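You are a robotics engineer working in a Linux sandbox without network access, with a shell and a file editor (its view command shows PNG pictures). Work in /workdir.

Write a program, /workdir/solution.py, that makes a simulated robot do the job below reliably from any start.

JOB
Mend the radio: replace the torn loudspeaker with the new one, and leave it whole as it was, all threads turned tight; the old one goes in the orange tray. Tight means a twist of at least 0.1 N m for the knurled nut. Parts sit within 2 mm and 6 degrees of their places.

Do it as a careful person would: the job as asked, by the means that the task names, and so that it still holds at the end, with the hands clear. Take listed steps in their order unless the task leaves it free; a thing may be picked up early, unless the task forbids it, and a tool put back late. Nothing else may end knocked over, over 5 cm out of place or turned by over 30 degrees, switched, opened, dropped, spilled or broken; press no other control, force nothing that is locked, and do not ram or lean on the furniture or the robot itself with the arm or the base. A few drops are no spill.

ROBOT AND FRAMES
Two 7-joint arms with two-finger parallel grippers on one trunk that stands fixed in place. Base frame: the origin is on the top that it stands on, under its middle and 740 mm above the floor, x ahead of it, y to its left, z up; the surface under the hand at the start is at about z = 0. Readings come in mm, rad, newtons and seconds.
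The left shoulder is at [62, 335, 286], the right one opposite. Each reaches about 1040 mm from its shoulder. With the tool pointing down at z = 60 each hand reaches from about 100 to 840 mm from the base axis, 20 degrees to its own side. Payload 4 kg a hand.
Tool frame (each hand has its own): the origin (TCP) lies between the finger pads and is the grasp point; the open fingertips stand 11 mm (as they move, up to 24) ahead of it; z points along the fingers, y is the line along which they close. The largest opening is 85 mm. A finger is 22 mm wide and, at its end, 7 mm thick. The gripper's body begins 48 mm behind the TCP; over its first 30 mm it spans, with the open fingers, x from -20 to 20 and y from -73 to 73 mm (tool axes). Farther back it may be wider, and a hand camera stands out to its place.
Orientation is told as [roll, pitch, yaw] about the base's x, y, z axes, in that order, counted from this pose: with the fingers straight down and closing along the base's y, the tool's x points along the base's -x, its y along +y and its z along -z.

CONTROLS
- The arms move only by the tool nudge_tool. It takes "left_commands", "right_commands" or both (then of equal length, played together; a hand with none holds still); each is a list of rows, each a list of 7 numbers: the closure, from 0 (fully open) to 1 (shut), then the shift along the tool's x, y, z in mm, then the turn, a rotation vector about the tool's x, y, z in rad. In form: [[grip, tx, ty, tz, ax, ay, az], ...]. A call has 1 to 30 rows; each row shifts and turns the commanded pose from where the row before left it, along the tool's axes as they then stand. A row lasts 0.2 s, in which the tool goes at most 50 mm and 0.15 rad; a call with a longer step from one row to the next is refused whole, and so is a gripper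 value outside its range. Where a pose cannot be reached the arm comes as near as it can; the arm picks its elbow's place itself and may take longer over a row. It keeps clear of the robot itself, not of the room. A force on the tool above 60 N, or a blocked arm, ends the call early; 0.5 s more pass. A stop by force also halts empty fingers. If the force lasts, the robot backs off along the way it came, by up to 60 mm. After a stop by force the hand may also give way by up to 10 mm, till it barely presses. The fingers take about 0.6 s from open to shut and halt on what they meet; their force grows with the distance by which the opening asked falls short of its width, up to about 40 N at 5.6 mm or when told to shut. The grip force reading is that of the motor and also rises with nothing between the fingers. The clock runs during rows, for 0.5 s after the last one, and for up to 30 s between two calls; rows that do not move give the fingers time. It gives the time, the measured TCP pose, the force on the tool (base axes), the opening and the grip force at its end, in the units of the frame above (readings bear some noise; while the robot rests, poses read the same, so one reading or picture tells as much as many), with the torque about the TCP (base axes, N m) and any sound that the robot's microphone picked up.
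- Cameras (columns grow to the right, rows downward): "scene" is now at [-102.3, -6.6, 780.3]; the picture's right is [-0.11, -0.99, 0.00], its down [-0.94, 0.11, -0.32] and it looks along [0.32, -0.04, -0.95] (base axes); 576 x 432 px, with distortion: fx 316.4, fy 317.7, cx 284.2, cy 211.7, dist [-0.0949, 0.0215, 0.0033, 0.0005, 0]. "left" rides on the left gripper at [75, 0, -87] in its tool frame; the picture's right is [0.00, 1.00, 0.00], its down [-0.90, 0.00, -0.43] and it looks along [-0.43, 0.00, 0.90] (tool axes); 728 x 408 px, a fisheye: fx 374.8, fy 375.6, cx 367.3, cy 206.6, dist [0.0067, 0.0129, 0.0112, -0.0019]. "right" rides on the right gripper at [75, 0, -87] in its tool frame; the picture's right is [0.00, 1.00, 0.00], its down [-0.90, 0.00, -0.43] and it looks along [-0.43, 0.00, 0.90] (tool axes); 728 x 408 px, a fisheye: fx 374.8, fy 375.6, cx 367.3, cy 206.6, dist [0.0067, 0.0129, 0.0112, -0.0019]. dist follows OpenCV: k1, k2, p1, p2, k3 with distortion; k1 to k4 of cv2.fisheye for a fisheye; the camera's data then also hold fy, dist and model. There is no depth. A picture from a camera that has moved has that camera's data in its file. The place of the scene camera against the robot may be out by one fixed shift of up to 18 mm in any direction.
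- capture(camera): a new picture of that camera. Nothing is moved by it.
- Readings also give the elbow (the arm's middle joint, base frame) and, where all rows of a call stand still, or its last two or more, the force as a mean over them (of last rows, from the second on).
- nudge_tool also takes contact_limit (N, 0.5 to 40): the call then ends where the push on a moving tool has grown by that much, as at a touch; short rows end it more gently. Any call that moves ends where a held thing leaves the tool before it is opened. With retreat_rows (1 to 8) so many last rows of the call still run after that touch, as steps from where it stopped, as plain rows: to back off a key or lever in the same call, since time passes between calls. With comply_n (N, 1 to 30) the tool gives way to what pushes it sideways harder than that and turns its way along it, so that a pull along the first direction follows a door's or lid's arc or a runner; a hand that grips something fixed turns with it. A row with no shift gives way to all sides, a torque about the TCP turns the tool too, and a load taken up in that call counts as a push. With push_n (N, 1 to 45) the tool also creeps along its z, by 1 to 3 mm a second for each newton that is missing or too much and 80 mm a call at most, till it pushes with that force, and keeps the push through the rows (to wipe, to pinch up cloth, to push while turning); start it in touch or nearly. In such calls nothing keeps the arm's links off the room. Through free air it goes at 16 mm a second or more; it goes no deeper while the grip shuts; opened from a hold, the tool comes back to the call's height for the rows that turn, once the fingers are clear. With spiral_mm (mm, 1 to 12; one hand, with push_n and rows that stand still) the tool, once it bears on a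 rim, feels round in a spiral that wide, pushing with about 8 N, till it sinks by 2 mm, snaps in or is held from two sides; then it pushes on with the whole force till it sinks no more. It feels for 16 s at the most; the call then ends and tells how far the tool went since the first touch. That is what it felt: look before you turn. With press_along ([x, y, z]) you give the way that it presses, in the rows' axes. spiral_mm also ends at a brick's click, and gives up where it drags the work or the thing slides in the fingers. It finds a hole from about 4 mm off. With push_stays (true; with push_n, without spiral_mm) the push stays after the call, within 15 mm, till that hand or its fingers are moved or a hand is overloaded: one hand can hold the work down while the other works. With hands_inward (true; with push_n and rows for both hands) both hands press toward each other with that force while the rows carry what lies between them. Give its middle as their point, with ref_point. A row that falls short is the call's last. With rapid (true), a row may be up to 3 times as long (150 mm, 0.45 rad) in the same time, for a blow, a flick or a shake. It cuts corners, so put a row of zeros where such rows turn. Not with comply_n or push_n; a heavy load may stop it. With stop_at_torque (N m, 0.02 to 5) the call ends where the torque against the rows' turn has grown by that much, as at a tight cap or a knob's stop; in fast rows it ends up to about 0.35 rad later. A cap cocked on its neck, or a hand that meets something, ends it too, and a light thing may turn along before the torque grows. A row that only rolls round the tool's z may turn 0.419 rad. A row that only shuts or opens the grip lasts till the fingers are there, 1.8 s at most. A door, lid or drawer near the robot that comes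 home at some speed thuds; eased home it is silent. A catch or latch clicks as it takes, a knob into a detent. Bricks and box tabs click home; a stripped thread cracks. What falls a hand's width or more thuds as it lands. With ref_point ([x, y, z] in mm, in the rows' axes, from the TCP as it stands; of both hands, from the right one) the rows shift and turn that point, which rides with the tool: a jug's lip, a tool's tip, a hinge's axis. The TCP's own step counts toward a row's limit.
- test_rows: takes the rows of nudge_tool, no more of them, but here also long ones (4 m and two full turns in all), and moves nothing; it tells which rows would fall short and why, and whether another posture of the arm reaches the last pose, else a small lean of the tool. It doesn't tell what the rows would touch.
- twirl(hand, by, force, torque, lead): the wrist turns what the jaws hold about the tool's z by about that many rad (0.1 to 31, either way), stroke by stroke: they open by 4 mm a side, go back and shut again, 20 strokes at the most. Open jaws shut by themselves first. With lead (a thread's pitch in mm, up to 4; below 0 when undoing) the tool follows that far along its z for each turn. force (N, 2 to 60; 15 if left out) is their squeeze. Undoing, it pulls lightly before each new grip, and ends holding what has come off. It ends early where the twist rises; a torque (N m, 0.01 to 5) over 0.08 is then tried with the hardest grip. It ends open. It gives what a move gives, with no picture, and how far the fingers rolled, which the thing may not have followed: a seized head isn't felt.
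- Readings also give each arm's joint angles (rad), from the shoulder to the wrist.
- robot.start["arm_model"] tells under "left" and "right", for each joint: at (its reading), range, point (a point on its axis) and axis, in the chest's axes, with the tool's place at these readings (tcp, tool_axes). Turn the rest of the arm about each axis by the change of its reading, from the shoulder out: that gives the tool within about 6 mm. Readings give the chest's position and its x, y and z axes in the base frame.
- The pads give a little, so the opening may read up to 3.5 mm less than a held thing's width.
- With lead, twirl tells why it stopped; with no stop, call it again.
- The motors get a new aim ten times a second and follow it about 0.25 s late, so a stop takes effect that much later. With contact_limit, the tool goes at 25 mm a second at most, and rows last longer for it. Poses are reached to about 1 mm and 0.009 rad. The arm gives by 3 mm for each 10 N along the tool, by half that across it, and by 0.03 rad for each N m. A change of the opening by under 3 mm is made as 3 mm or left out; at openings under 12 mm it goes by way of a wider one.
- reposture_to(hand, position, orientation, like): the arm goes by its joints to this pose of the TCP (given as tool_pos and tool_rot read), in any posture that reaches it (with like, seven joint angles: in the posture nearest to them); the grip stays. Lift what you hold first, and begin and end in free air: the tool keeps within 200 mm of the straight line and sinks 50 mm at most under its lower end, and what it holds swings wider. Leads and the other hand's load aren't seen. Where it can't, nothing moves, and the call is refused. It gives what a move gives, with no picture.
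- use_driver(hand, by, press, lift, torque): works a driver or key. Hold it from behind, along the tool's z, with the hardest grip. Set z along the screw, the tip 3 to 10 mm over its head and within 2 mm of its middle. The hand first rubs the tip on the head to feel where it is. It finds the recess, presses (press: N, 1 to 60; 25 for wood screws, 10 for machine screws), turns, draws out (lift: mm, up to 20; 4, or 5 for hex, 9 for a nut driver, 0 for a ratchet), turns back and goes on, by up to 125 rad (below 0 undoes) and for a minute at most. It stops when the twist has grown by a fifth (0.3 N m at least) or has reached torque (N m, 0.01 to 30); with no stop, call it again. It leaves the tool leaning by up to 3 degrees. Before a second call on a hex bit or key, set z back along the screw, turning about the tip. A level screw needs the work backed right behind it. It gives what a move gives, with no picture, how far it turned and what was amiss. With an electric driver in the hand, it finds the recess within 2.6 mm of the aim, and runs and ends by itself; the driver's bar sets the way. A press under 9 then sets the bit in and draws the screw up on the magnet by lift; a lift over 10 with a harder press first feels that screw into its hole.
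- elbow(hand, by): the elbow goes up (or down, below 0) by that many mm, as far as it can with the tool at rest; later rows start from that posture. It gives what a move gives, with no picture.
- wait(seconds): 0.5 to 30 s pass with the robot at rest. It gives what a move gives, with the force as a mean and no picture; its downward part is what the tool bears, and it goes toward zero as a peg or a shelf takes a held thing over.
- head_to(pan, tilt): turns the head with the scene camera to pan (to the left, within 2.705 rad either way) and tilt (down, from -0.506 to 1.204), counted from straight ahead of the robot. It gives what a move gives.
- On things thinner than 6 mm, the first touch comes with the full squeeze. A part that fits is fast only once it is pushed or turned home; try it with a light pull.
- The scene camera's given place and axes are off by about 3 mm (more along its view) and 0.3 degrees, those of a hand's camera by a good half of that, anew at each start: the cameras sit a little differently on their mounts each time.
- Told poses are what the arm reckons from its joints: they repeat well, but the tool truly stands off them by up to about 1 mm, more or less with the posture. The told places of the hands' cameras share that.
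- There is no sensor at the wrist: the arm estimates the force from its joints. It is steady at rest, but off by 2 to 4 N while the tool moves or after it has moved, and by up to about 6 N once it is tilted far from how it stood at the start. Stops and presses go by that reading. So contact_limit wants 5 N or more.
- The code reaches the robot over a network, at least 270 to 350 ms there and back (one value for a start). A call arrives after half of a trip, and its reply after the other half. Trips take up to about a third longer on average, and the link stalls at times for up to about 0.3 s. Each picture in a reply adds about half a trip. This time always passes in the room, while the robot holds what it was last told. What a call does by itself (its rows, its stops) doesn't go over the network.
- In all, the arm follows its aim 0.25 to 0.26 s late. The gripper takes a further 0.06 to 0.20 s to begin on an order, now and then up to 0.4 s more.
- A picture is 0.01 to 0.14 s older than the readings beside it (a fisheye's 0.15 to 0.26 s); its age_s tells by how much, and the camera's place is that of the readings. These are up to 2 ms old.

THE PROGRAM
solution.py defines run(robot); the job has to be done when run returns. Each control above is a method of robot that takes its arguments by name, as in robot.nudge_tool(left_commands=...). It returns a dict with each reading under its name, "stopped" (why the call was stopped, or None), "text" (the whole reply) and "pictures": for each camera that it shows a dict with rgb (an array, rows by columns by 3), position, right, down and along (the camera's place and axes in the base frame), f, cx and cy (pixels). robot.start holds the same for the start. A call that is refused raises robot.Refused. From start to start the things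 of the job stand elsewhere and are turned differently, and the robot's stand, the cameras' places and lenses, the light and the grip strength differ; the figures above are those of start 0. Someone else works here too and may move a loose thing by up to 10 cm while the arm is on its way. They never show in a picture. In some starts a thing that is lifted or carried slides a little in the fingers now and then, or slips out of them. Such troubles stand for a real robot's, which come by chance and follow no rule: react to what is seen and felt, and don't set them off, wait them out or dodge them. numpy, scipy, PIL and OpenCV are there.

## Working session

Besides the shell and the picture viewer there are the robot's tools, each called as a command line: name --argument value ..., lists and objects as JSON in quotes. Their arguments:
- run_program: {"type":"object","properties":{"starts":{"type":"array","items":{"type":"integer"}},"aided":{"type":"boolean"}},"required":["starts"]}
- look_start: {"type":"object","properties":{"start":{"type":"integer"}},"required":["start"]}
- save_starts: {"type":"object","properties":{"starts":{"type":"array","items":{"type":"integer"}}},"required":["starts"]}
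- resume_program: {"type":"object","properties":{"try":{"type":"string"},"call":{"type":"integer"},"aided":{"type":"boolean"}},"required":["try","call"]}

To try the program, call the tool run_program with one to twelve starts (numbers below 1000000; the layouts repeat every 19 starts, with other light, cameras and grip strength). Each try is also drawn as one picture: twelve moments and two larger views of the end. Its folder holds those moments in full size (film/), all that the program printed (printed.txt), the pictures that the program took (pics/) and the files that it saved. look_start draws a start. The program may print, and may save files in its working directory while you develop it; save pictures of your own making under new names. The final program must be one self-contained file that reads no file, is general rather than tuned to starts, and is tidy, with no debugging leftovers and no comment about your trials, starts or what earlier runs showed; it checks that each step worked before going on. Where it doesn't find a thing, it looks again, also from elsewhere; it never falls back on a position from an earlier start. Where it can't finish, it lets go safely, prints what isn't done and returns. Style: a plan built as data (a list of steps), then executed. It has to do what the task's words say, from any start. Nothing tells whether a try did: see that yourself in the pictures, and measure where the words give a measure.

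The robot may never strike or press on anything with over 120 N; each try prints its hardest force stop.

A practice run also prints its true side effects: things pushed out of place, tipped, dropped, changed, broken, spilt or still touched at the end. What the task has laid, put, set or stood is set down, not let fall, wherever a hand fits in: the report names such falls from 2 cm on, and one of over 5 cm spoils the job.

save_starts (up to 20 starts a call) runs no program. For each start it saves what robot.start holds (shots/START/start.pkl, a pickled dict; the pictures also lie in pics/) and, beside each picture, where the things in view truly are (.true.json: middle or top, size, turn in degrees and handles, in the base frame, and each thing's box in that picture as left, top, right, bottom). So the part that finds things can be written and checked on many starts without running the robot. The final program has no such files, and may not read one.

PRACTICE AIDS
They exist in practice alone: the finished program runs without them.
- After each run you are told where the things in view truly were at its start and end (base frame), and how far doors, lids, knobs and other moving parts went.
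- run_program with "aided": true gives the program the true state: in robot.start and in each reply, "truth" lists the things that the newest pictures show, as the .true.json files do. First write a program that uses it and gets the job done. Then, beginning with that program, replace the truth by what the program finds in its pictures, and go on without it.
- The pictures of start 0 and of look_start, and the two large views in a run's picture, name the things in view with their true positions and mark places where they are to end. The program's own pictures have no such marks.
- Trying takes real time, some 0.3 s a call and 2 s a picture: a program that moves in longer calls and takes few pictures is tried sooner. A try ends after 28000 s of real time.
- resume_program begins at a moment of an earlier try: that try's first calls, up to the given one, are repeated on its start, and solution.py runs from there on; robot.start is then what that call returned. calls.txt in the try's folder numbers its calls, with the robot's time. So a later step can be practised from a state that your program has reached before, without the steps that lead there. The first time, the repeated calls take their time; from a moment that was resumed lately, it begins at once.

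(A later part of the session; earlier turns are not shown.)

```bash
cd /workdir && cat src/g_rig.py
```

```text
# ---------------------------------------------------------------- the robot

class Slipped(Trouble):
    """A thing has left the hand that held it."""

    def __init__(self, thing, place):
        super().__init__(f"the {thing.name} slipped out of the fingers")
        self.thing, self.place = thing, place


def closure(opening):
    return float(np.clip(1 - opening / 85.0, 0, 1))


class Rig:
    """The robot with its latest readings, what its hands hold, and how its cameras are off their places."""

    def __init__(self, robot):
        self.robot, self.reading = robot, robot.start
        chest = np.array(robot.start["chest position"], float)
        self.arms = {hand: Arm(hand, robot.start["arm_model"][hand], chest) for hand in HANDS}
        self.openings = {hand: self.width(hand) for hand in HANDS}
        self.holds = dict.fromkeys(HANDS)
        self.shifts = {camera: np.zeros(3) for camera in (*HANDS, "scene")}

    def width(self, hand):
        return self.reading[f"{hand}_grip_width"]

    def lift_force(self, hand):
        return self.reading[f"{hand}_wrist_force"][2]

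    def joints(self, hand):
        return np.array(self.reading[f"{hand}_joint angles"], float)

    def heard(self, sound):
        return any(line.startswith("heard") and sound in line for line in self.reading["text"].splitlines())

    def pose(self, hand):
        axes = Rotation.from_euler("xyz", self.reading[f"{hand}_tool_rot"]).as_matrix() @ DOWN
        pose = pose_from(self.reading[f"{hand}_tool_pos"], axes)
        about = self.arms[hand].middle_yaw(pose) - SIDE[hand] * self.joints(hand)[6]
        pose[3] = about + wrap(pose[3] - about)
        return pose

    def stance(self, hand):
        hold = self.holds[hand]
        body = (np.vstack([hand_spheres(self.width(hand)), hold.spheres()]) if hold
                else hand_spheres(self.openings[hand]))
        return Stance(self.arms[hand], self.pose(hand), self.joints(hand), body)

    def send(self, hand, rows, **options):
        """Play the rows; tells whether they were stopped."""
        for i in range(0, len(rows), 30):
            self.reading = self.robot.nudge_tool(**{f"{hand}_commands": rows[i:i + 30]}, **options)
            hold = self.holds[hand]
            if hold and self.width(hand) < hold.thing.width - 5:
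                self.holds[hand] = None
                raise Slipped(hold.thing, hold.place(self.pose(hand)))
            if self.reading["stopped"]:
                return True
        return False

    def play(self, hand, poses, **options):
        poses = np.vstack([self.pose(hand), poses])
        axes, grip = axes_of(poses), closure(self.openings[hand])
        shifts = np.einsum("nji,nj->ni", axes[:-1], np.diff(poses[:, :3], axis=0))
        turns = Rotation.from_matrix(axes[:-1].transpose(0, 2, 1) @ axes[1:]).as_rotvec()
        return self.send(hand, [[grip, *row] for row in np.c_[shifts, turns].tolist()], **options)

    def move(self, hand, corners, leeway=4.0):
        """Go along straight legs through free air, halting at each corner; a small miss is made up for."""
        for _ in range(3):
            legs = along(self.pose(hand), corners, 25 if self.holds[hand] else 40, 0.14)
            stopped = self.play(hand, np.vstack([part for leg in legs for part in (leg, leg[-1:])][:-1]))
            off, askew = np.linalg.norm((self.pose(hand) - corners[-1]).reshape(2, 3), axis=1)
            if stopped or off > 20 or askew > 0.2:
                break
            if off < leeway and askew < 0.06:
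                return
            corners = corners[-1:]
        raise Trouble(f"the {hand} hand did not get where it was sent")

    def rise(self, hand, z):
        """Draw the hand back along its tool to that height."""
        pose = self.pose(hand)
        self.move(hand, [backed(pose, z - pose[2])], leeway=15.0)

    def descend(self, hand, goal, beyond=0.0, slow=4.0):
        """Line the tool up with the goal and go down along it to there and beyond, the last stretch slowly.

        Gives how far above the goal the hand touched, or None. A touch that comes early is tried again."""
        for _ in range(3):
            start = self.pose(hand)
            above, near = backed(goal, start[2] - goal[2]), backed(goal, min(slow, start[2] - goal[2]))
            poses = [*along(start, [above, near], 4.5, 0.05), between(near, backed(goal, -beyond), 2.0, 0.05)]
            if not self.play(hand, np.vstack(poses), contact_limit=6.0):
                return None
            if not goal[2] + 2.0 < self.pose(hand)[2] < start[2] - 0.7:
                break
        return self.pose(hand)[2] - goal[2]

    def draw_up(self, hand, z, slow):
        """Rise to that height, the first stretch slowly; tells whether nothing held the hand back."""
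        start = self.pose(hand)
        near, top = backed(start, min(slow, z - start[2])), backed(start, z - start[2])
        poses = np.vstack([between(start, near, 2.5, 0.05), between(near, top, 5.0, 0.05)])
        return not self.play(hand, poses, contact_limit=16.0) and self.lift_force(hand) > -11

    def push(self, hand, force, rows=4):
        self.send(hand, [[closure(self.openings[hand]), 0, 0, 0, 0, 0, 0]] * rows, push_n=force)

    def jaws(self, hand, opening):
        self.openings[hand] = opening
        self.send(hand, [[closure(opening), 0, 0, 0, 0, 0, 0]])

    def let_go(self, hand):
        gape = self.holds[hand].thing.gape if self.holds[hand] else Thing.gape
        self.holds[hand] = None
        self.jaws(hand, self.width(hand) + gape)

    def reposture(self, hand, stance):
        self.reading = self.robot.reposture_to(hand=hand, position=stance.pose[:3].tolist(), like=stance.joints.tolist(),
                                               orientation=[0.0, 0.0, float(wrap(stance.pose[3]))])

    def lift_elbow(self, hand):
        """Bring back up an elbow that has swung out to a side; tells whether it had."""
        swung = abs(self.joints(hand)[2]) > 0.5
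        if swung:
            self.reading = self.robot.elbow(hand=hand, by=150)
        return swung

    def turn_head(self, pan):
        self.reading = self.robot.head_to(pan=pan, tilt=1.204)

    def view(self, camera):
        """A new picture, blind where the robot is in it."""
        shift = self.shifts[camera] if camera == "scene" else axes_of(self.pose(camera)) @ self.shifts[camera]
        view = View(self.robot.capture(camera=camera)["pictures"][camera], shift)
        arms = [replace(self.stance(hand), body=hand_spheres(self.width(hand))).spheres() for hand in HANDS]
        held = [corners(solids_of(hold.thing, hold.place(self.pose(hand)))[0])
                for hand, hold in self.holds.items() if hold and hand != camera]
        return view.hiding(np.vstack([*arms, MAST[:-1]]), [corners(solid) for solid in STAND] + held)
```

```bash
cd /workdir && sed -n 1,380p src/h_job.py
```

```text
# ---------------------------------------------------------------- moving and looking

FAINT = 0.36         # the least score of a sighting that bears out what is expected
NEARLY = 7.0         # mm by which a thing may be off without the hand's way being planned anew
STRAY = 120.0        # mm by which a thing may have been moved or have rolled away
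FOOTING = 7.0        # mm by which a thing that has slid in the fingers may touch down early
TABLE_MIDDLE = np.array([130.0, 0.0, 0.0, 0.0])


class Worker:
    """Moves the hands among the things, and keeps track of where these are."""

    def __init__(self, robot):
        self.rig = Rig(robot)
        self.planner = Planner(self.rig.arms)
        self.world = World({}, frozenset([PANEL, RING, OLD_SPEAKER, *KNOBS.values(), *NUTS.values()]))
        self.lost = set()   # the things that are not where they were thought to be

    def try_travel(self, hand, goal, then=()):
        """Go to the goal if there is a free way, with the elbow lifted if need be; tells whether there was."""
        space = Space(self.world, self.rig.stance(OTHER[hand]))
        way = route(self.rig.stance(hand), goal, space, then, 0.6 * JOINT_ROOM)
        if not way and self.rig.lift_elbow(hand):
            way = route(self.rig.stance(hand), goal, space, then, 0.6 * JOINT_ROOM)
        if way:
            self.rig.move(hand, way[0])
        return bool(way)

    def travel(self, hand, goal, opening=None, then=()):
        if opening is not None:
            self.rig.openings[hand] = opening
        if not self.try_travel(hand, goal, then):
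            raise Trouble(f"the {hand} hand finds no free way")

    def retire(self, hand):
        """Bring the hand up into free air, and from there by the joints to its rest."""
        rig, rest = self.rig, self.planner.rests[hand]
        if np.abs(rig.pose(hand) - rest.pose).max() < 3 and np.abs(rig.joints(hand) - rest.joints).max() < 0.4:
            return
        rig.openings[hand] = REST_OPENING
        space = Space(self.world, rig.stance(OTHER[hand]))
        way = way_to_swing(rig.stance(hand), rest, space)
        if not way and rig.lift_elbow(hand):
            way = way_to_swing(rig.stance(hand), rest, space)
        if not way:
            raise Trouble(f"the {hand} hand finds no way to its rest")
        rig.move(hand, way)
        rig.reposture(hand, rest)

    def alone(self, hand, goal, opening, then=()):
        """Bring the empty hand to the goal with the other hand out of the way."""
        self.retire(OTHER[hand])
        self.rig.openings[hand] = opening
        if not self.try_travel(hand, goal, then):
            self.retire(hand)
            self.travel(hand, goal, opening, then)

    def unobstructed(self, view, thing, place):
        """The view without what is known to be something else than the thing at that place."""
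        hulls = self.world.hulls((*SHAPES[thing], self.world.bearer(place)))
        hulls += [corners(solids_of(hold.thing, hold.place(self.rig.pose(hand)))[0])
                  for hand, hold in self.rig.holds.items() if hold]
        return view.hiding(hulls=hulls)

    def sight(self, view, thing, place):
        """Where the picture shows the thing, if it does; a faint match counts only right at the expected place."""
        view, faint = self.unobstructed(view, thing, place), None
        for reach, twist, in_view in ((9.0, 0.1, 0.2), (30.0, 0.3, 0.35), (STRAY, math.pi, 0.5)):
            sighting = view.best_match(thing, self.world.outline(thing), place, reach, twist)
            expected = apart(thing, place, sighting.place) < 4.5 and sighting.seen > 0.2
            if sighting.score > thing.sure and (sighting.seen > in_view or expected):
                return sighting.place
            if sighting.score > FAINT and expected:
                faint = sighting.place
        return faint

    def see(self, view, thing):
        """Correct the thing's place from the picture; tells by how much, or None if it doesn't show."""
        before = self.world.place(thing)
        place = self.sight(view, thing, before)
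        if place is None:
            self.lost.add(thing)
            return None
        self.lost.discard(thing)
        self.world = self.world.setting(thing, place)
        return apart(thing, before, place)

    def look(self, hand, thing, view=None):
        """See the thing, or the radio that it sits in, from where the hand is, else from higher up and turned."""
        thing = RADIO if thing in self.world.fitted else thing
        start = self.rig.pose(hand)
        change = self.see(view or self.rig.view(hand), thing)
        for rise, turn in ((45, 0), (90, 1.3), (90, -1.3)):
            if change is None and self.try_travel(hand, start + (0, 0, rise, turn, 0, 0)):
                change = self.see(self.rig.view(hand), thing)
        if change is None:
            raise Trouble(f"the {thing.name} is not to be seen where it was")
        if change < NEARLY and self.rig.pose(hand)[2] > start[2] + 10:
            self.travel(hand, start)
        return change

    def take_stock(self, view, site):
        """Check on the things that someone may have moved to the site; tells whether any had been moved."""
        own, before = site.hold.thing, self.world
        shares = {thing: self.unobstructed(view, thing, place).fit(before.outline(thing), place).seen
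                  for thing, place in before.unbooked().places.items() if thing not in (LEAFLET, *SHAPES[own])
                  and math.dist(place[:2], site.low[:2]) < STRAY + (thing.length + own.length) / 2}
        for thing in sorted(shares, key=shares.get, reverse=True):
            place = self.sight(view, thing, before.places[thing])
            if place is None and shares[thing] > 0.8:
                self.lost.add(thing)
            elif place is not None and apart(thing, place, before.places[thing]) > 2 * NEARLY:
                self.world = self.world.setting(thing, place)
                self.lost.discard(thing)
        return self.world is not before

    def views(self, xy, count, handy=None, past=()):
        """Pictures of that point from up to so many sides, each with the hand and the pose that it is taken from."""
        for hand, pose in self.planner.viewpoints(self.world, xy, handy, past)[:count]:
            with contextlib.suppress(Trouble):
                self.alone(hand, pose, LOOK_OPENING)
                yield self.rig.view(hand), hand, pose

    def suspects(self, view, thing, xy):
        """Sightings round that point of the thing in any way that it may have come to rest, the best first."""
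        world, found = self.world, []
        floors = [(xy, 0.0)]
        if thing.seat:
            floors += [(place[:2], world.floor(place)) for place in (world.places[RADIO], world.places[TRAY])
                       if math.dist(place[:2], xy) < 1.5 * STRAY]
            seat = world.landing(thing)
            found += [(thing, self.unobstructed(view, thing, seat).best_match(thing, thing.outline, seat, 5.0, 0.1))]
        for shape, (middle, z) in itertools.product(SHAPES[thing], floors):
            guess = np.array([*middle, z, 0.0])
            clear = self.unobstructed(view, thing, guess).hiding(hulls=map(corners, world.shafts() if z else ()))
            sighting = clear.best_match(shape, world.outline(shape), guess, STRAY, math.pi)
            if not thing.seat or world.floor(sighting.place) == z:
                found.append((shape, sighting))
        return sorted(((shape, sighting) for shape, sighting in found if sighting.score > FAINT and sighting.seen > 0.4),
                      key=lambda suspect: -suspect[1].score)

    def search(self, thing):
        """Look for the thing round its last known place and then all over the table, till two views agree on it."""
        last, hand = self.world.place(thing)[:2], None
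        table = [np.array([x, y]) for x in np.linspace(*self.world.span, 5)[1::2] for y in (-255, -85, 85, 255)]
        for xy, count in [(last, 4), *((xy, 1) for xy in sorted(table, key=lambda xy: math.dist(xy, last)))]:
            for view, hand, pose in self.views(xy, count, hand):
                for shape, one in self.suspects(view, SHAPES[thing][0], xy)[:2]:
                    for again, *_ in self.views(one.place[:2], 1, hand, [(hand, pose)]):
                        other = self.unobstructed(again, shape, one.place).best_match(
                            shape, self.world.outline(shape), one.place, 9.0, 0.15)
                        if (other.score > FAINT and other.seen > 0.3 and one.score + other.score > 2 * shape.sure
                                and math.dist(one.place[:2], other.place[:2]) < NEARLY):
                            self.world = self.world.setting(shape, other.place)
                            return True
        return False

    def table_span(self, view, leaflet):
        """From which x to which the table reaches: from its open edge to the leaflet."""
        grid = np.stack(np.meshgrid(np.arange(-200, 600, 5.0), np.arange(-250, 250, 5.0), [0.0], indexing="ij"), -1)[:, :, 0]
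        clear = view.shows(grid)
        table = clear & (view.sample(view.tinted(-0.12, 0.06).rgb, grid)[..., 0] > 150)
        xs = grid[table.sum(1) > np.maximum(0.3 * clear.sum(1), 8), 0, 0]
        if not len(xs):
            raise Trouble("the table is not to be seen")
        return (xs.min() + 6, leaflet[0] + 40) if leaflet[0] > 0 else (leaflet[0] - 40, xs.max() - 6)

    def survey(self, things):
        """Find these things with the scene camera, turning the head for those that don't show."""
        for hand in HANDS:
            self.retire(hand)
        wanted = list(things)
        for pan in (0.0, 0.5, -0.5):
            self.rig.turn_head(pan)
            view = self.rig.view("scene")
            if LEAFLET not in self.world.places:
                leaflet = max((view.best_match(LEAFLET, LEAFLET.outline, np.array([x, 0, 0, yaw]), 220, 0.52)
                               for x, yaw in ((330, -math.pi / 2), (-150, math.pi / 2))),
                              key=lambda sighting: sighting.score * sighting.seen)
                if leaflet.score < 0.2:
                    continue
                self.world = replace(self.world.setting(LEAFLET, leaflet.place), span=self.table_span(view, leaflet.place))
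            for thing in list(wanted):
                others = view.hiding(hulls=self.world.hulls(wanted))
                sighting = others.best_match(thing, self.world.outline(thing), TABLE_MIDDLE, 340, math.pi)
                if sighting.score > (0.35 if thing.tint else 0.5) and sighting.seen > 0.4:
                    self.world = self.world.setting(thing, sighting.place)
                    wanted.remove(thing)
            if not wanted:
                return
        raise Trouble(f"the {wanted[0].name} is nowhere to be seen")

    # ------------------------------------------------------------ handling

    def grasp(self, hand, hold, yaw, place):
        """Go down round the thing at that place and shut the fingers on it."""
        rig, thing = self.rig, hold.thing
        low = hold.pose(place, yaw)
        flush = not hold.tilt and place[2] + thing.bite < self.world.lifting(thing).floor(place) - 0.5
        if (rig.descend(hand, low, 3.0 * flush) or 0) > (4.5 if flush else 2.0):
            raise Trouble(f"the fingers met something on their way round the {thing.name}")
        if flush:
            rig.openings[hand] = 0.0
            rig.push(hand, 4.0)
        rig.jaws(hand, 0.0)
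        if abs(rig.width(hand) - thing.width) > 1.5:
            raise Trouble(f"the fingers missed the {thing.name}")
        offset = in_frame_of(rig.pose(hand), place) * (1, 0, 1)
        return replace(hold, offset=offset, turn=hold.turn if thing.period else rig.pose(hand)[3] - place[3])

    def lift(self, hand, hold, z):
        """Raise the gripped thing, which has to come freely."""
        before, low = self.world, self.rig.pose(hand)
        slow = hold.thing.entry - hold.place(low)[2] if before.bearer(hold.place(low)) is RADIO else 0.0
        self.rig.holds[hand], self.world = hold, self.world.lifting(hold.thing)
        if not self.rig.draw_up(hand, z, max(slow, 4.0)):
            self.rig.holds[hand], self.world = None, before
            self.rig.move(hand, [low])
            raise Trouble(f"the {hold.thing.name} does not come free")
        self.rig.holds[hand] = hold.righted()

    def fetch(self, thing, plan):
        """Take the thing as plan() says, which is asked again if the thing has moved; gives the site for leaving it."""
        for _ in range(5):
            carry = plan()
            if not carry:
                raise Trouble(f"no hand can carry the {thing.name} from where it is")
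            pick, drop = carry
            if thing.length > 50 and self.world.bearer(drop.hold.place(drop.low)) is None and any(
                    self.take_stock(view, drop) for view, *_ in self.views(drop.low[:2], 1, pick.hand)):
                continue
            self.alone(pick.hand, pick.high, thing.width + thing.gape, [pick.low])
            view = self.rig.view(pick.hand)
            if self.look(pick.hand, thing, view) < NEARLY and (thing in self.world.fitted
                                                               or not self.take_stock(view, pick)):
                place, yaw = self.world.place(thing), pick.low[3]
                yaw += wrap(place[3] + pick.hold.turn - yaw) if thing.period else 0
                self.lift(pick.hand, self.grasp(pick.hand, pick.hold, yaw, place), pick.lifted[2])
                return drop
        raise Trouble(f"the {thing.name} does not stay in one place")

    def fetch_for(self, thing, target, hands=HANDS):
        """Take the thing so that it can go to target(), by way of the table if need be; gives the hand."""
        holds = holds_for(thing)
        if not self.planner.carry_to(self.world, holds, target(), hands):
            drop = self.fetch(thing, lambda: self.planner.relay(self.world, holds, target()))
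            self.stow(drop.hand, drop.low)
        return self.fetch(thing, lambda: self.planner.carry_to(self.world, holds, target(), hands)).hand

    def bring(self, hand, sites):
        """Carry the held thing to the best of these sites."""
        site = self.planner.delivery(self.world, self.rig.stance(hand), sites, spare=0.0)
        if not site and self.rig.lift_elbow(hand):
            site = self.planner.delivery(self.world, self.rig.stance(hand), sites, spare=0.0)
        if site:
            self.travel(hand, site.lifted, then=[site.low])
        return site

    def bring_over(self, hand, place):
        hold = self.rig.holds[hand]
        site = self.bring(hand, self.planner.drops(self.world, hand, hold, place, spare=0.0))
        if not site:
            raise Trouble(f"the {hand} hand cannot bring the {hold.thing.name} to its place")
        return site

    def lower(self, hand, place):
        """Lower the held thing till it stands; tells how far above the place that is."""
        hold = self.rig.holds[hand]
        touch = self.rig.descend(hand, hold.pose(place, self.rig.pose(hand)[3]), 8.0)
        return math.inf if touch is None else touch

    def leave(self, hand, place):
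        """Let go of the thing, which stands at the height of that place, and rise."""
        rig, hold = self.rig, self.rig.holds[hand]
        stood = hold.place(rig.pose(hand))
        stood[2] = place[2]
        rig.let_go(hand)
        self.world = self.world.setting(hold.thing, stood)
        rig.rise(hand, rig.pose(hand)[2] + hover_rise(self.world, place))

    def set_down(self, hand, place):
        if self.lower(hand, place) > 12:
            raise Trouble(f"the {self.rig.holds[hand].thing.name} finds no footing")
        self.leave(hand, place)

    def stow(self, hand, near):
        """Set the held thing aside on the table, at a spot that is seen and felt to be free."""
        rig, hold, tried = self.rig, self.rig.holds[hand], []
        for _ in range(5):
            spots = itertools.islice(self.planner.spots(self.world, hand, hold, near), 40)
            site = next(filter(None, (self.bring(hand, sites) for sites in spots
                                      if all(math.dist(sites[0].low[:2], xy) > 40 for xy in tried))), None)
            if not site:
                break
            if self.take_stock(rig.view(hand), site):
                continue
            if self.lower(hand, hold.place(site.low)) > FOOTING and tried:
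                rig.push(hand, 14.0, 8)
            if rig.pose(hand)[2] - site.low[2] < FOOTING:
                return self.leave(hand, hold.place(site.low))
            rig.rise(hand, max(site.lifted[2], rig.pose(hand)[2] + 4))
            tried.append(site.low[:2])
        raise Trouble(f"there is no room for the {hold.thing.name}")

    def put_aside(self, thing):
        drop = self.fetch(thing, lambda: self.planner.carry_aside(self.world, holds_for(thing)))
        self.stow(drop.hand, drop.low)

    def back_out(self, hand):
        """Lift the hand straight out from among the things."""
        rig = self.rig
        if not rig.holds[hand] and rig.openings[hand] == 0 and rig.width(hand) > 4:
            rig.let_go(hand)
        stance = rig.stance(hand)
        poses = np.array([backed(stance.pose, up) for up in np.arange(0, 200, 5.0)])
        spheres = carried(stance.body, poses)
        lowest = (spheres[..., 2] - spheres[..., 3]).min(1)
        free = (gap_to_boxes(spheres, self.world.solids()) > 6) & (lowest > 30)
        if not free[0] and not (rig.holds[hand] and rig.holds[hand].thing is RADIO):
            rig.rise(hand, poses[free.argmax() if free.any() else -1, 2])


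# ---------------------------------------------------------------- the steps of the job

NUT_OPENING = 28.0
NUT_TURNS = (THREAD_TOP - PANEL_TOP) / THREAD_PITCH
LOOSE_THINGS = (TRAY, RADIO, NEW_SPEAKER)


def roll(grip, angle):
    """Rows that turn the tool about its own axis; a positive angle tightens."""
    count = math.ceil(abs(angle) / 0.41)
    return [[grip, 0, 0, 0, 0, 0, angle / count]] * count


class Mender(Worker):
    """Each step may be begun again after a mishap, and goes on from what is already done."""

    def __init__(self, robot):
        super().__init__(robot)
        self.home = None    # where the radio stood, if it has been moved
        self.bench = None   # where it is worked on
        self.turns = dict.fromkeys(NUTS.values(), 0.0)   # by how many turns each nut has been undone

    def clear_arms(self):
        for hand in HANDS:
            if self.rig.pose(hand)[2] < 370:
                self.rig.rise(hand, 380.0)
        for hand in sorted(HANDS, key=lambda hand: -SIDE[hand] * self.rig.pose(hand)[1]):
            self.retire(hand)

    def find_things(self):
        """Survey the table, and correct the scene camera's place by a closer look at the radio."""
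        self.survey(LOOSE_THINGS)
        rough = self.world.places[RADIO]
        if not self.search(RADIO) or apart(RADIO, rough, self.world.places[RADIO]) > 30:
            raise Trouble("the radio is not where the survey showed it")
        radio = self.world.places[RADIO]
        shift = (radio - rough) * (1, 1, 0, 0)
        self.rig.shifts["scene"] += shift[:3]
        places = {thing: place + shift for thing, place in self.world.places.items()}
        self.world = replace(self.world, places={**places, RADIO: radio}, span=tuple(self.world.span + shift[0]))

    def move_radio(self, place):
        hand = self.fetch(RADIO, lambda: self.planner.carry_to(self.world, holds_for(RADIO), place)).hand
        if self.home is None:
            self.home = self.rig.holds[hand].place(self.rig.pose(hand)) * (1, 1, 0, 1)
        self.bring_over(hand, place)
        self.set_down(hand, place)
        self.look(hand, RADIO)

    def make_room(self):
        """Have the radio where both hands can work on it, and book spots for its large parts."""
        self.world = self.world.unbooked()
        bench = self.planner.bench(self.world)
        if bench is None:
            raise Trouble("there is no place where both hands can work on the radio")
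        if bench is not self.world.places[RADIO]:
```

```bash
cd /workdir && sed -n 381,700p src/h_job.py
```

```text
            self.move_radio(bench)
        planned = self.planner.layout(self.world.setting(RADIO, bench))
        self.bench = self.world.places[RADIO]
        self.world = (planned or self.world).setting(RADIO, self.bench)

    def calibrate(self, hand):
        """Find how the hand's camera is off its given place, from how the radio seems to move as the hand turns."""
        points = [self.world.seat(part) for part in (PANEL, *NUTS.values())]
        poses = max((self.planner.lookouts(self.world, hand, point, 108.0) for point in points),
                    key=lambda poses: min(len(poses), 7))
        if len(poses) < 4:
            raise Trouble(f"the {hand} hand cannot turn over the radio")
        spread = min((len(poses) - 1) // 2, 3)
        outline, shots = self.world.outline(RADIO), []
        self.rig.shifts[hand] = np.zeros(3)
        poses = poses[(len(poses) - 1) // 2 - spread::spread][:3]
        for pose in sorted(poses, key=lambda pose: -SIDE[hand] * pose[3]):
            self.alone(hand, pose, LOOK_OPENING)
            view = self.rig.view(hand)
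            if self.see(view, RADIO) is None:
                raise Trouble("the radio is not to be seen where it was")
            shots.append((view, axes_of(self.rig.pose(hand)), view.fit(outline, self.world.places[RADIO], give=7.0).place))
        z = np.mean([place[2] for _, _, place in shots])
        seen = np.array([view.fit(outline, (*place[:2], z, place[3])).place for view, _, place in shots])
        effect = np.vstack([np.c_[np.eye(2), -axes[:2, :2]] for _, axes, _ in shots])
        solution = np.linalg.lstsq(effect, seen[:, :2].ravel(), rcond=None)[0]
        if np.abs(effect @ solution - seen[:, :2].ravel()).max() > 1.5:
            raise Trouble("the views of the radio do not agree")
        self.rig.shifts[hand] = np.array([*solution[2:], z])
        self.world = self.world.setting(RADIO, (*solution[:2], 0.0, seen[:, 3].mean()))

    def ready_speaker(self):
        """Bring the new loudspeaker to where a hand can take it straight into the radio."""
        holds, seat = holds_for(NEW_SPEAKER), self.world.seat(NEW_SPEAKER)
        if not self.planner.carry_to(self.world, holds, seat):
            drop = self.fetch(NEW_SPEAKER, lambda: self.planner.relay(self.world, holds, seat))
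            self.stow(drop.hand, drop.low)

    def station(self, end):
        station = next(self.planner.stations(self.world, end), None)
        if not station:
            raise Trouble(f"the hands cannot both come to the {SHAFTS[end]} shaft")
        return station

    def man(self, part, share):
        """Bring one hand over the part's shaft, that far through its sweep, and hold the radio down with the other."""
        rig, hold = self.rig, Hold.meant(part)
        for _ in range(4):
            station, seat = self.station(part.end), self.world.seat(part)
            low = hold.pose(seat, np.interp(share, (0, 1), station.yaws))
            self.alone(station.hand, raised(low, hover_rise(self.world, seat)), part.width + part.gape,
                       [low, *(hold.pose(seat, yaw) for yaw in station.yaws)])
            if self.look(station.hand, RADIO) < 4:
                break
        else:
            raise Trouble("the radio does not stay in one place")
        holder = OTHER[station.hand]
        self.travel(holder, backed(station.press, PRESS_RISE), 0.0, [station.press])
        touch = rig.descend(holder, station.press, 6.0)
        if touch is None or touch > 3.5:
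            raise Trouble("the holding hand did not find the panel")
        rig.play(holder, [raised(rig.pose(holder), -6.5)])
        return station.hand, low[3], station.yaws[1] - station.yaws[0]

    def stop_holding(self, hand):
        self.rig.rise(hand, self.rig.pose(hand)[2] + PRESS_RISE + 6)
        self.retire(hand)

    def pull_off(self, knob):
        if knob in self.world.fitted:
            hand, yaw, _ = self.man(knob, 0.5)
            seat, z = self.world.seat(knob), self.rig.pose(hand)[2]
            self.lift(hand, self.grasp(hand, Hold.meant(knob), yaw, seat), z)
            self.stop_holding(OTHER[hand])
            self.stow(hand, seat)

    def go_round(self, hand, nut, yaw, z):
        """Put the open fingers round the nut that stands at height z, right about its shaft."""
        low = Hold.meant(nut).pose(np.r_[self.world.seat(nut)[:2], z, 0.0], yaw)
        self.rig.openings[hand] = NUT_OPENING
        if (self.rig.descend(hand, low) or 0) > 2:
            raise Trouble(f"the fingers met something on their way round the {nut.name}")
        self.rig.move(hand, [low])

    def wind(self, hand, nut, sweep, goal, press=0.0):
        """Turn the nut till it is undone by that many turns, in strokes: grip, turn, let go, turn back."""
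        ajar, before = closure(NUT_OPENING), self.rig.pose(hand)
        down, up = ([[grip, 0, 0, way * press, 0, 0, 0]] * bool(press) for grip, way in ((1, 1), (ajar, -1)))
        stroke = [[1, 0, 0, 0, 0, 0, 0], *down, *roll(1, sweep), [ajar, 0, 0, 0, 0, 0, 0], *up, *roll(ajar, -sweep)]
        while (count := min(math.ceil((self.turns[nut] - goal) * 2 * math.pi / sweep), 30 // len(stroke))) > 0:
            if self.rig.send(hand, stroke * count) or abs(self.rig.pose(hand)[3] - before[3]) > 0.1:
                raise Trouble(f"the hand was stopped while turning the {nut.name}")
            self.turns[nut] -= count * sweep / (2 * math.pi)

    def unscrew(self, nut):
        if nut in self.world.fitted:
            hand, yaw, sweep = self.man(nut, 0.0)
            seat, z = self.world.seat(nut), self.rig.pose(hand)[2]
            self.go_round(hand, nut, yaw, PANEL_TOP)
            self.turns[nut] = min(self.turns[nut], NUT_TURNS - 1)
            self.wind(hand, nut, -sweep, NUT_TURNS + 1.2)
            self.rig.rise(hand, self.rig.pose(hand)[2] + THREAD_TOP - PANEL_TOP + 1)
            self.lift(hand, self.grasp(hand, Hold.meant(nut), yaw, self.world.landing(nut)), z)
            self.stop_holding(OTHER[hand])
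            self.stow(hand, seat)

    def take_out(self, part):
        """Lay a large part aside, clearing the spot that is booked for it if there is no other."""
        if part in self.world.fitted:
            if part in self.world.places and not self.planner.carry_aside(self.world, holds_for(part)):
                spot = solids_of(part, self.world.places[part])
                for thing, place in self.world.unbooked().places.items():
                    if thing.seat and gap_to_boxes(np.array([[[*place[:3], thing.length / 2]]]), spot)[0] < 18:
                        self.put_aside(thing)
            self.put_aside(part)

    def tray_floor(self):
        return self.world.places[TRAY] + (0, 0, TRAY_FLOOR, 0)

    def discard(self, speaker):
        if self.world.discarded():
            return
        hand = self.fetch_for(speaker, self.tray_floor)
        for _ in range(3):
            self.bring_over(hand, self.tray_floor())
            if self.look(hand, TRAY) < NEARLY:
                return self.set_down(hand, self.tray_floor())
        raise Trouble("the tray does not stay in one place")

    def check_hold(self, hand, view):
        """Measure how the thing sits in the hand."""
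        hold, pose = self.rig.holds[hand], self.rig.pose(hand)
        thing, meant = hold.thing, hold.place(pose)
        sighting = view.best_match(thing, thing.outline, meant, 6.0, 0.05)
        if sighting.score < FAINT or apart(thing, meant, sighting.place) > (5 if thing.period else 3.5):
            raise Trouble(f"the {thing.name} has shifted in the fingers")
        self.rig.holds[hand] = hold.seen(sighting.place, pose)

    def put_in(self, part):
        if part in self.world.fitted:
            return
        rig = self.rig

        def seat():
            return self.world.landing(part)

        hands = HANDS
        if part is PANEL:
            carry = self.planner.carry_to(self.world, holds_for(part), seat())
            if carry:
                self.alone(carry[1].hand, carry[1].high, part.width + part.gape)
                self.look(carry[1].hand, RADIO)
                hands = [carry[1].hand]
        hand = self.fetch_for(part, seat, hands)
        for _ in range(3):
            site = self.bring_over(hand, seat())
            view = rig.view(hand)
            self.check_hold(hand, view)
            if part is not PANEL and self.look(hand, RADIO, view) > NEARLY:
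                continue
            if self.insert(hand, seat()):
                rig.let_go(hand)
                self.world = self.world.fitting(part)
                rig.rise(hand, site.high[2])
                return
            rig.rise(hand, site.high[2])
        raise Trouble(f"the {part.name} does not go into its seat")

    def insert(self, hand, seat):
        """Lower the held part into its seat; tells whether it went home."""
        rig, hold = self.rig, self.rig.holds[hand]
        part, start = hold.thing, rig.pose(hand)
        low = hold.pose(seat, start[3] + (wrap(seat[3] + hold.turn - start[3]) if part.keyed else 0))
        depth = part.entry - seat[2] + 3
        rig.move(hand, [at_height(low, start[2])])
        if rig.descend(hand, raised(low, depth)) is not None:
            return False
        touch = rig.descend(hand, low, 6.5, depth)
        if touch is None or touch > part.proud:
            return False
        if part in KNOBS.values():
            for force in (20.0, 30.0):
                rig.push(hand, force, 6)
                if rig.heard("snap"):
                    return True
            return False
        return True

    def slips(self, hand, nut, angle):
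        """One stroke in which the fingers' width tells whether they ride over the corners of a tight nut."""
        rig, widths, ajar = self.rig, [], closure(NUT_OPENING)
        for rows in ([[1, 0, 0, 0, 0, 0, 0], *roll(1, angle - 0.6)], *[roll(1, 0.2)] * 3):
            rig.send(hand, rows)
            widths.append(rig.width(hand))
        rig.send(hand, [[ajar, 0, 0, 0, 0, 0, 0], *roll(ajar, -angle)])
        if min(widths) < nut.width - 3:
            raise Trouble(f"the fingers have lost the {nut.name}")
        return max(widths) - min(widths) > 1.0

    def tighten(self, nut):
        rig = self.rig
        hand, yaw, sweep = self.man(nut, 1.0)
        z = rig.pose(hand)[2]
        self.go_round(hand, nut, yaw, PANEL_TOP)
        self.turns[nut] = min(self.turns[nut], NUT_TURNS)
        self.wind(hand, nut, sweep, NUT_TURNS - 2, press=0.8)
        self.wind(hand, nut, sweep, 0.0)
        slipped = 0
        for _ in range(16):
            slipped = slipped + 1 if self.slips(hand, nut, math.pi / 2) else 0
            if slipped == 2:
                break
        top = Hold.meant(nut).pose(self.world.seat(nut), yaw) + (0, 0, nut.height - nut.bite, 0, 0, 0)
        rig.rise(hand, top[2] + 9)
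        rig.jaws(hand, 12.0)
        touch = rig.descend(hand, top, 4.0, 9.0)
        down = touch is not None and touch < 2
        rig.rise(hand, z)
        self.stop_holding(OTHER[hand])
        if slipped < 2 or not down:
            self.turns[nut] = 0.0 if down else 3.0
            raise Trouble(f"the {nut.name} is not tight on the panel")

    def restore_radio(self):
        """Put the radio back where it stood, or as near to that as it can be set down."""
        self.bench = None
        here = self.world.places[RADIO]
        if self.home is not None and apart(RADIO, here, self.home) > 15:
            away = (here - self.home) * (1, 1, 0, 0) / max(math.dist(here[:2], self.home[:2]), 30.0)
            places = [self.home + away * short for short in (0, 10, 20, 30)]
            self.move_radio(next((place for place in places
                                  if self.planner.carry_to(self.world, holds_for(RADIO), place)), self.home))

    def finish(self):
        for hand in HANDS:
            self.retire(hand)

    def recover(self, trouble):
        """Come out of a mishap to a known state: hands empty and at rest, and all things found."""
        if isinstance(trouble, Slipped):
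            self.world = self.world.setting(trouble.thing, trouble.place * (1, 1, 0, 1))
            self.lost.add(trouble.thing)
        self.let_go_safely()
        for thing in sorted(self.lost, key=lambda thing: -thing.length):
            if thing in self.world.places and not self.search(thing):
                print(f"The {thing.name} is nowhere to be seen.")
        self.lost.clear()
        while strays := self.world.strays():
            self.put_aside(strays[0])
        if self.bench is not None and apart(RADIO, self.bench, self.world.places[RADIO]) > 20:
            self.make_room()

    def let_go_safely(self):
        for hand in HANDS:
            self.back_out(hand)
        for hand in sorted(HANDS, key=lambda hand: bool(self.rig.holds[hand])):
            if self.rig.holds[hand]:
                self.stow(hand, self.rig.pose(hand))
            self.retire(hand)


# ---------------------------------------------------------------- the plan

PLAN = [
    ("move the arms out of the way", Mender.clear_arms),
    ("find the radio, the tray and the new loudspeaker", Mender.find_things),
    ("set the radio where both hands can work on it", Mender.make_room),
    *[(f"true up the {hand} hand's camera", Mender.calibrate, hand) for hand in HANDS],
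    ("bring the new loudspeaker within reach", Mender.ready_speaker),
    *[(f"pull off the {knob.name}", Mender.pull_off, knob) for knob in KNOBS.values()],
    *[(f"unscrew the {nut.name}", Mender.unscrew, nut) for nut in NUTS.values()],
    ("lift off the front panel", Mender.take_out, PANEL),
    ("lift out the clamp ring with the grille", Mender.take_out, RING),
    ("lay the torn loudspeaker in the tray", Mender.discard, OLD_SPEAKER),
    ("seat the new loudspeaker", Mender.put_in, NEW_SPEAKER),
    ("put back the clamp ring with the grille", Mender.put_in, RING),
    ("put back the front panel", Mender.put_in, PANEL),
    *[step for nut in NUTS.values() for step in ((f"set the {nut.name} on its shaft", Mender.put_in, nut),
                                                 (f"turn the {nut.name} tight", Mender.tighten, nut))],
    *[(f"press on the {knob.name}", Mender.put_in, knob) for knob in KNOBS.values()],
    ("put the radio back in its place", Mender.restore_radio),
    ("take the hands clear", Mender.finish),
]
ATTEMPTS = 5


def carry_out(mender, robot, words, action, *things):
    trouble = None
    for _ in range(ATTEMPTS):
        try:
            if trouble or mender.lost:
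                mender.recover(trouble)
            action(mender, *things)
            return True
        except (Trouble, robot.Refused) as error:
            print(f"While trying to {words}: {error}.")
            trouble = error
    return False


def run(robot):
    mender = Mender(robot)
    for number, step in enumerate(PLAN):
        if not carry_out(mender, robot, *step):
            carry_out(mender, robot, "let go safely", Mender.let_go_safely)
            print("Not done: " + "; ".join(words for words, *_ in PLAN[number:]) + ".")
            return
    print("The radio is mended, and the torn loudspeaker is in the tray.")
```

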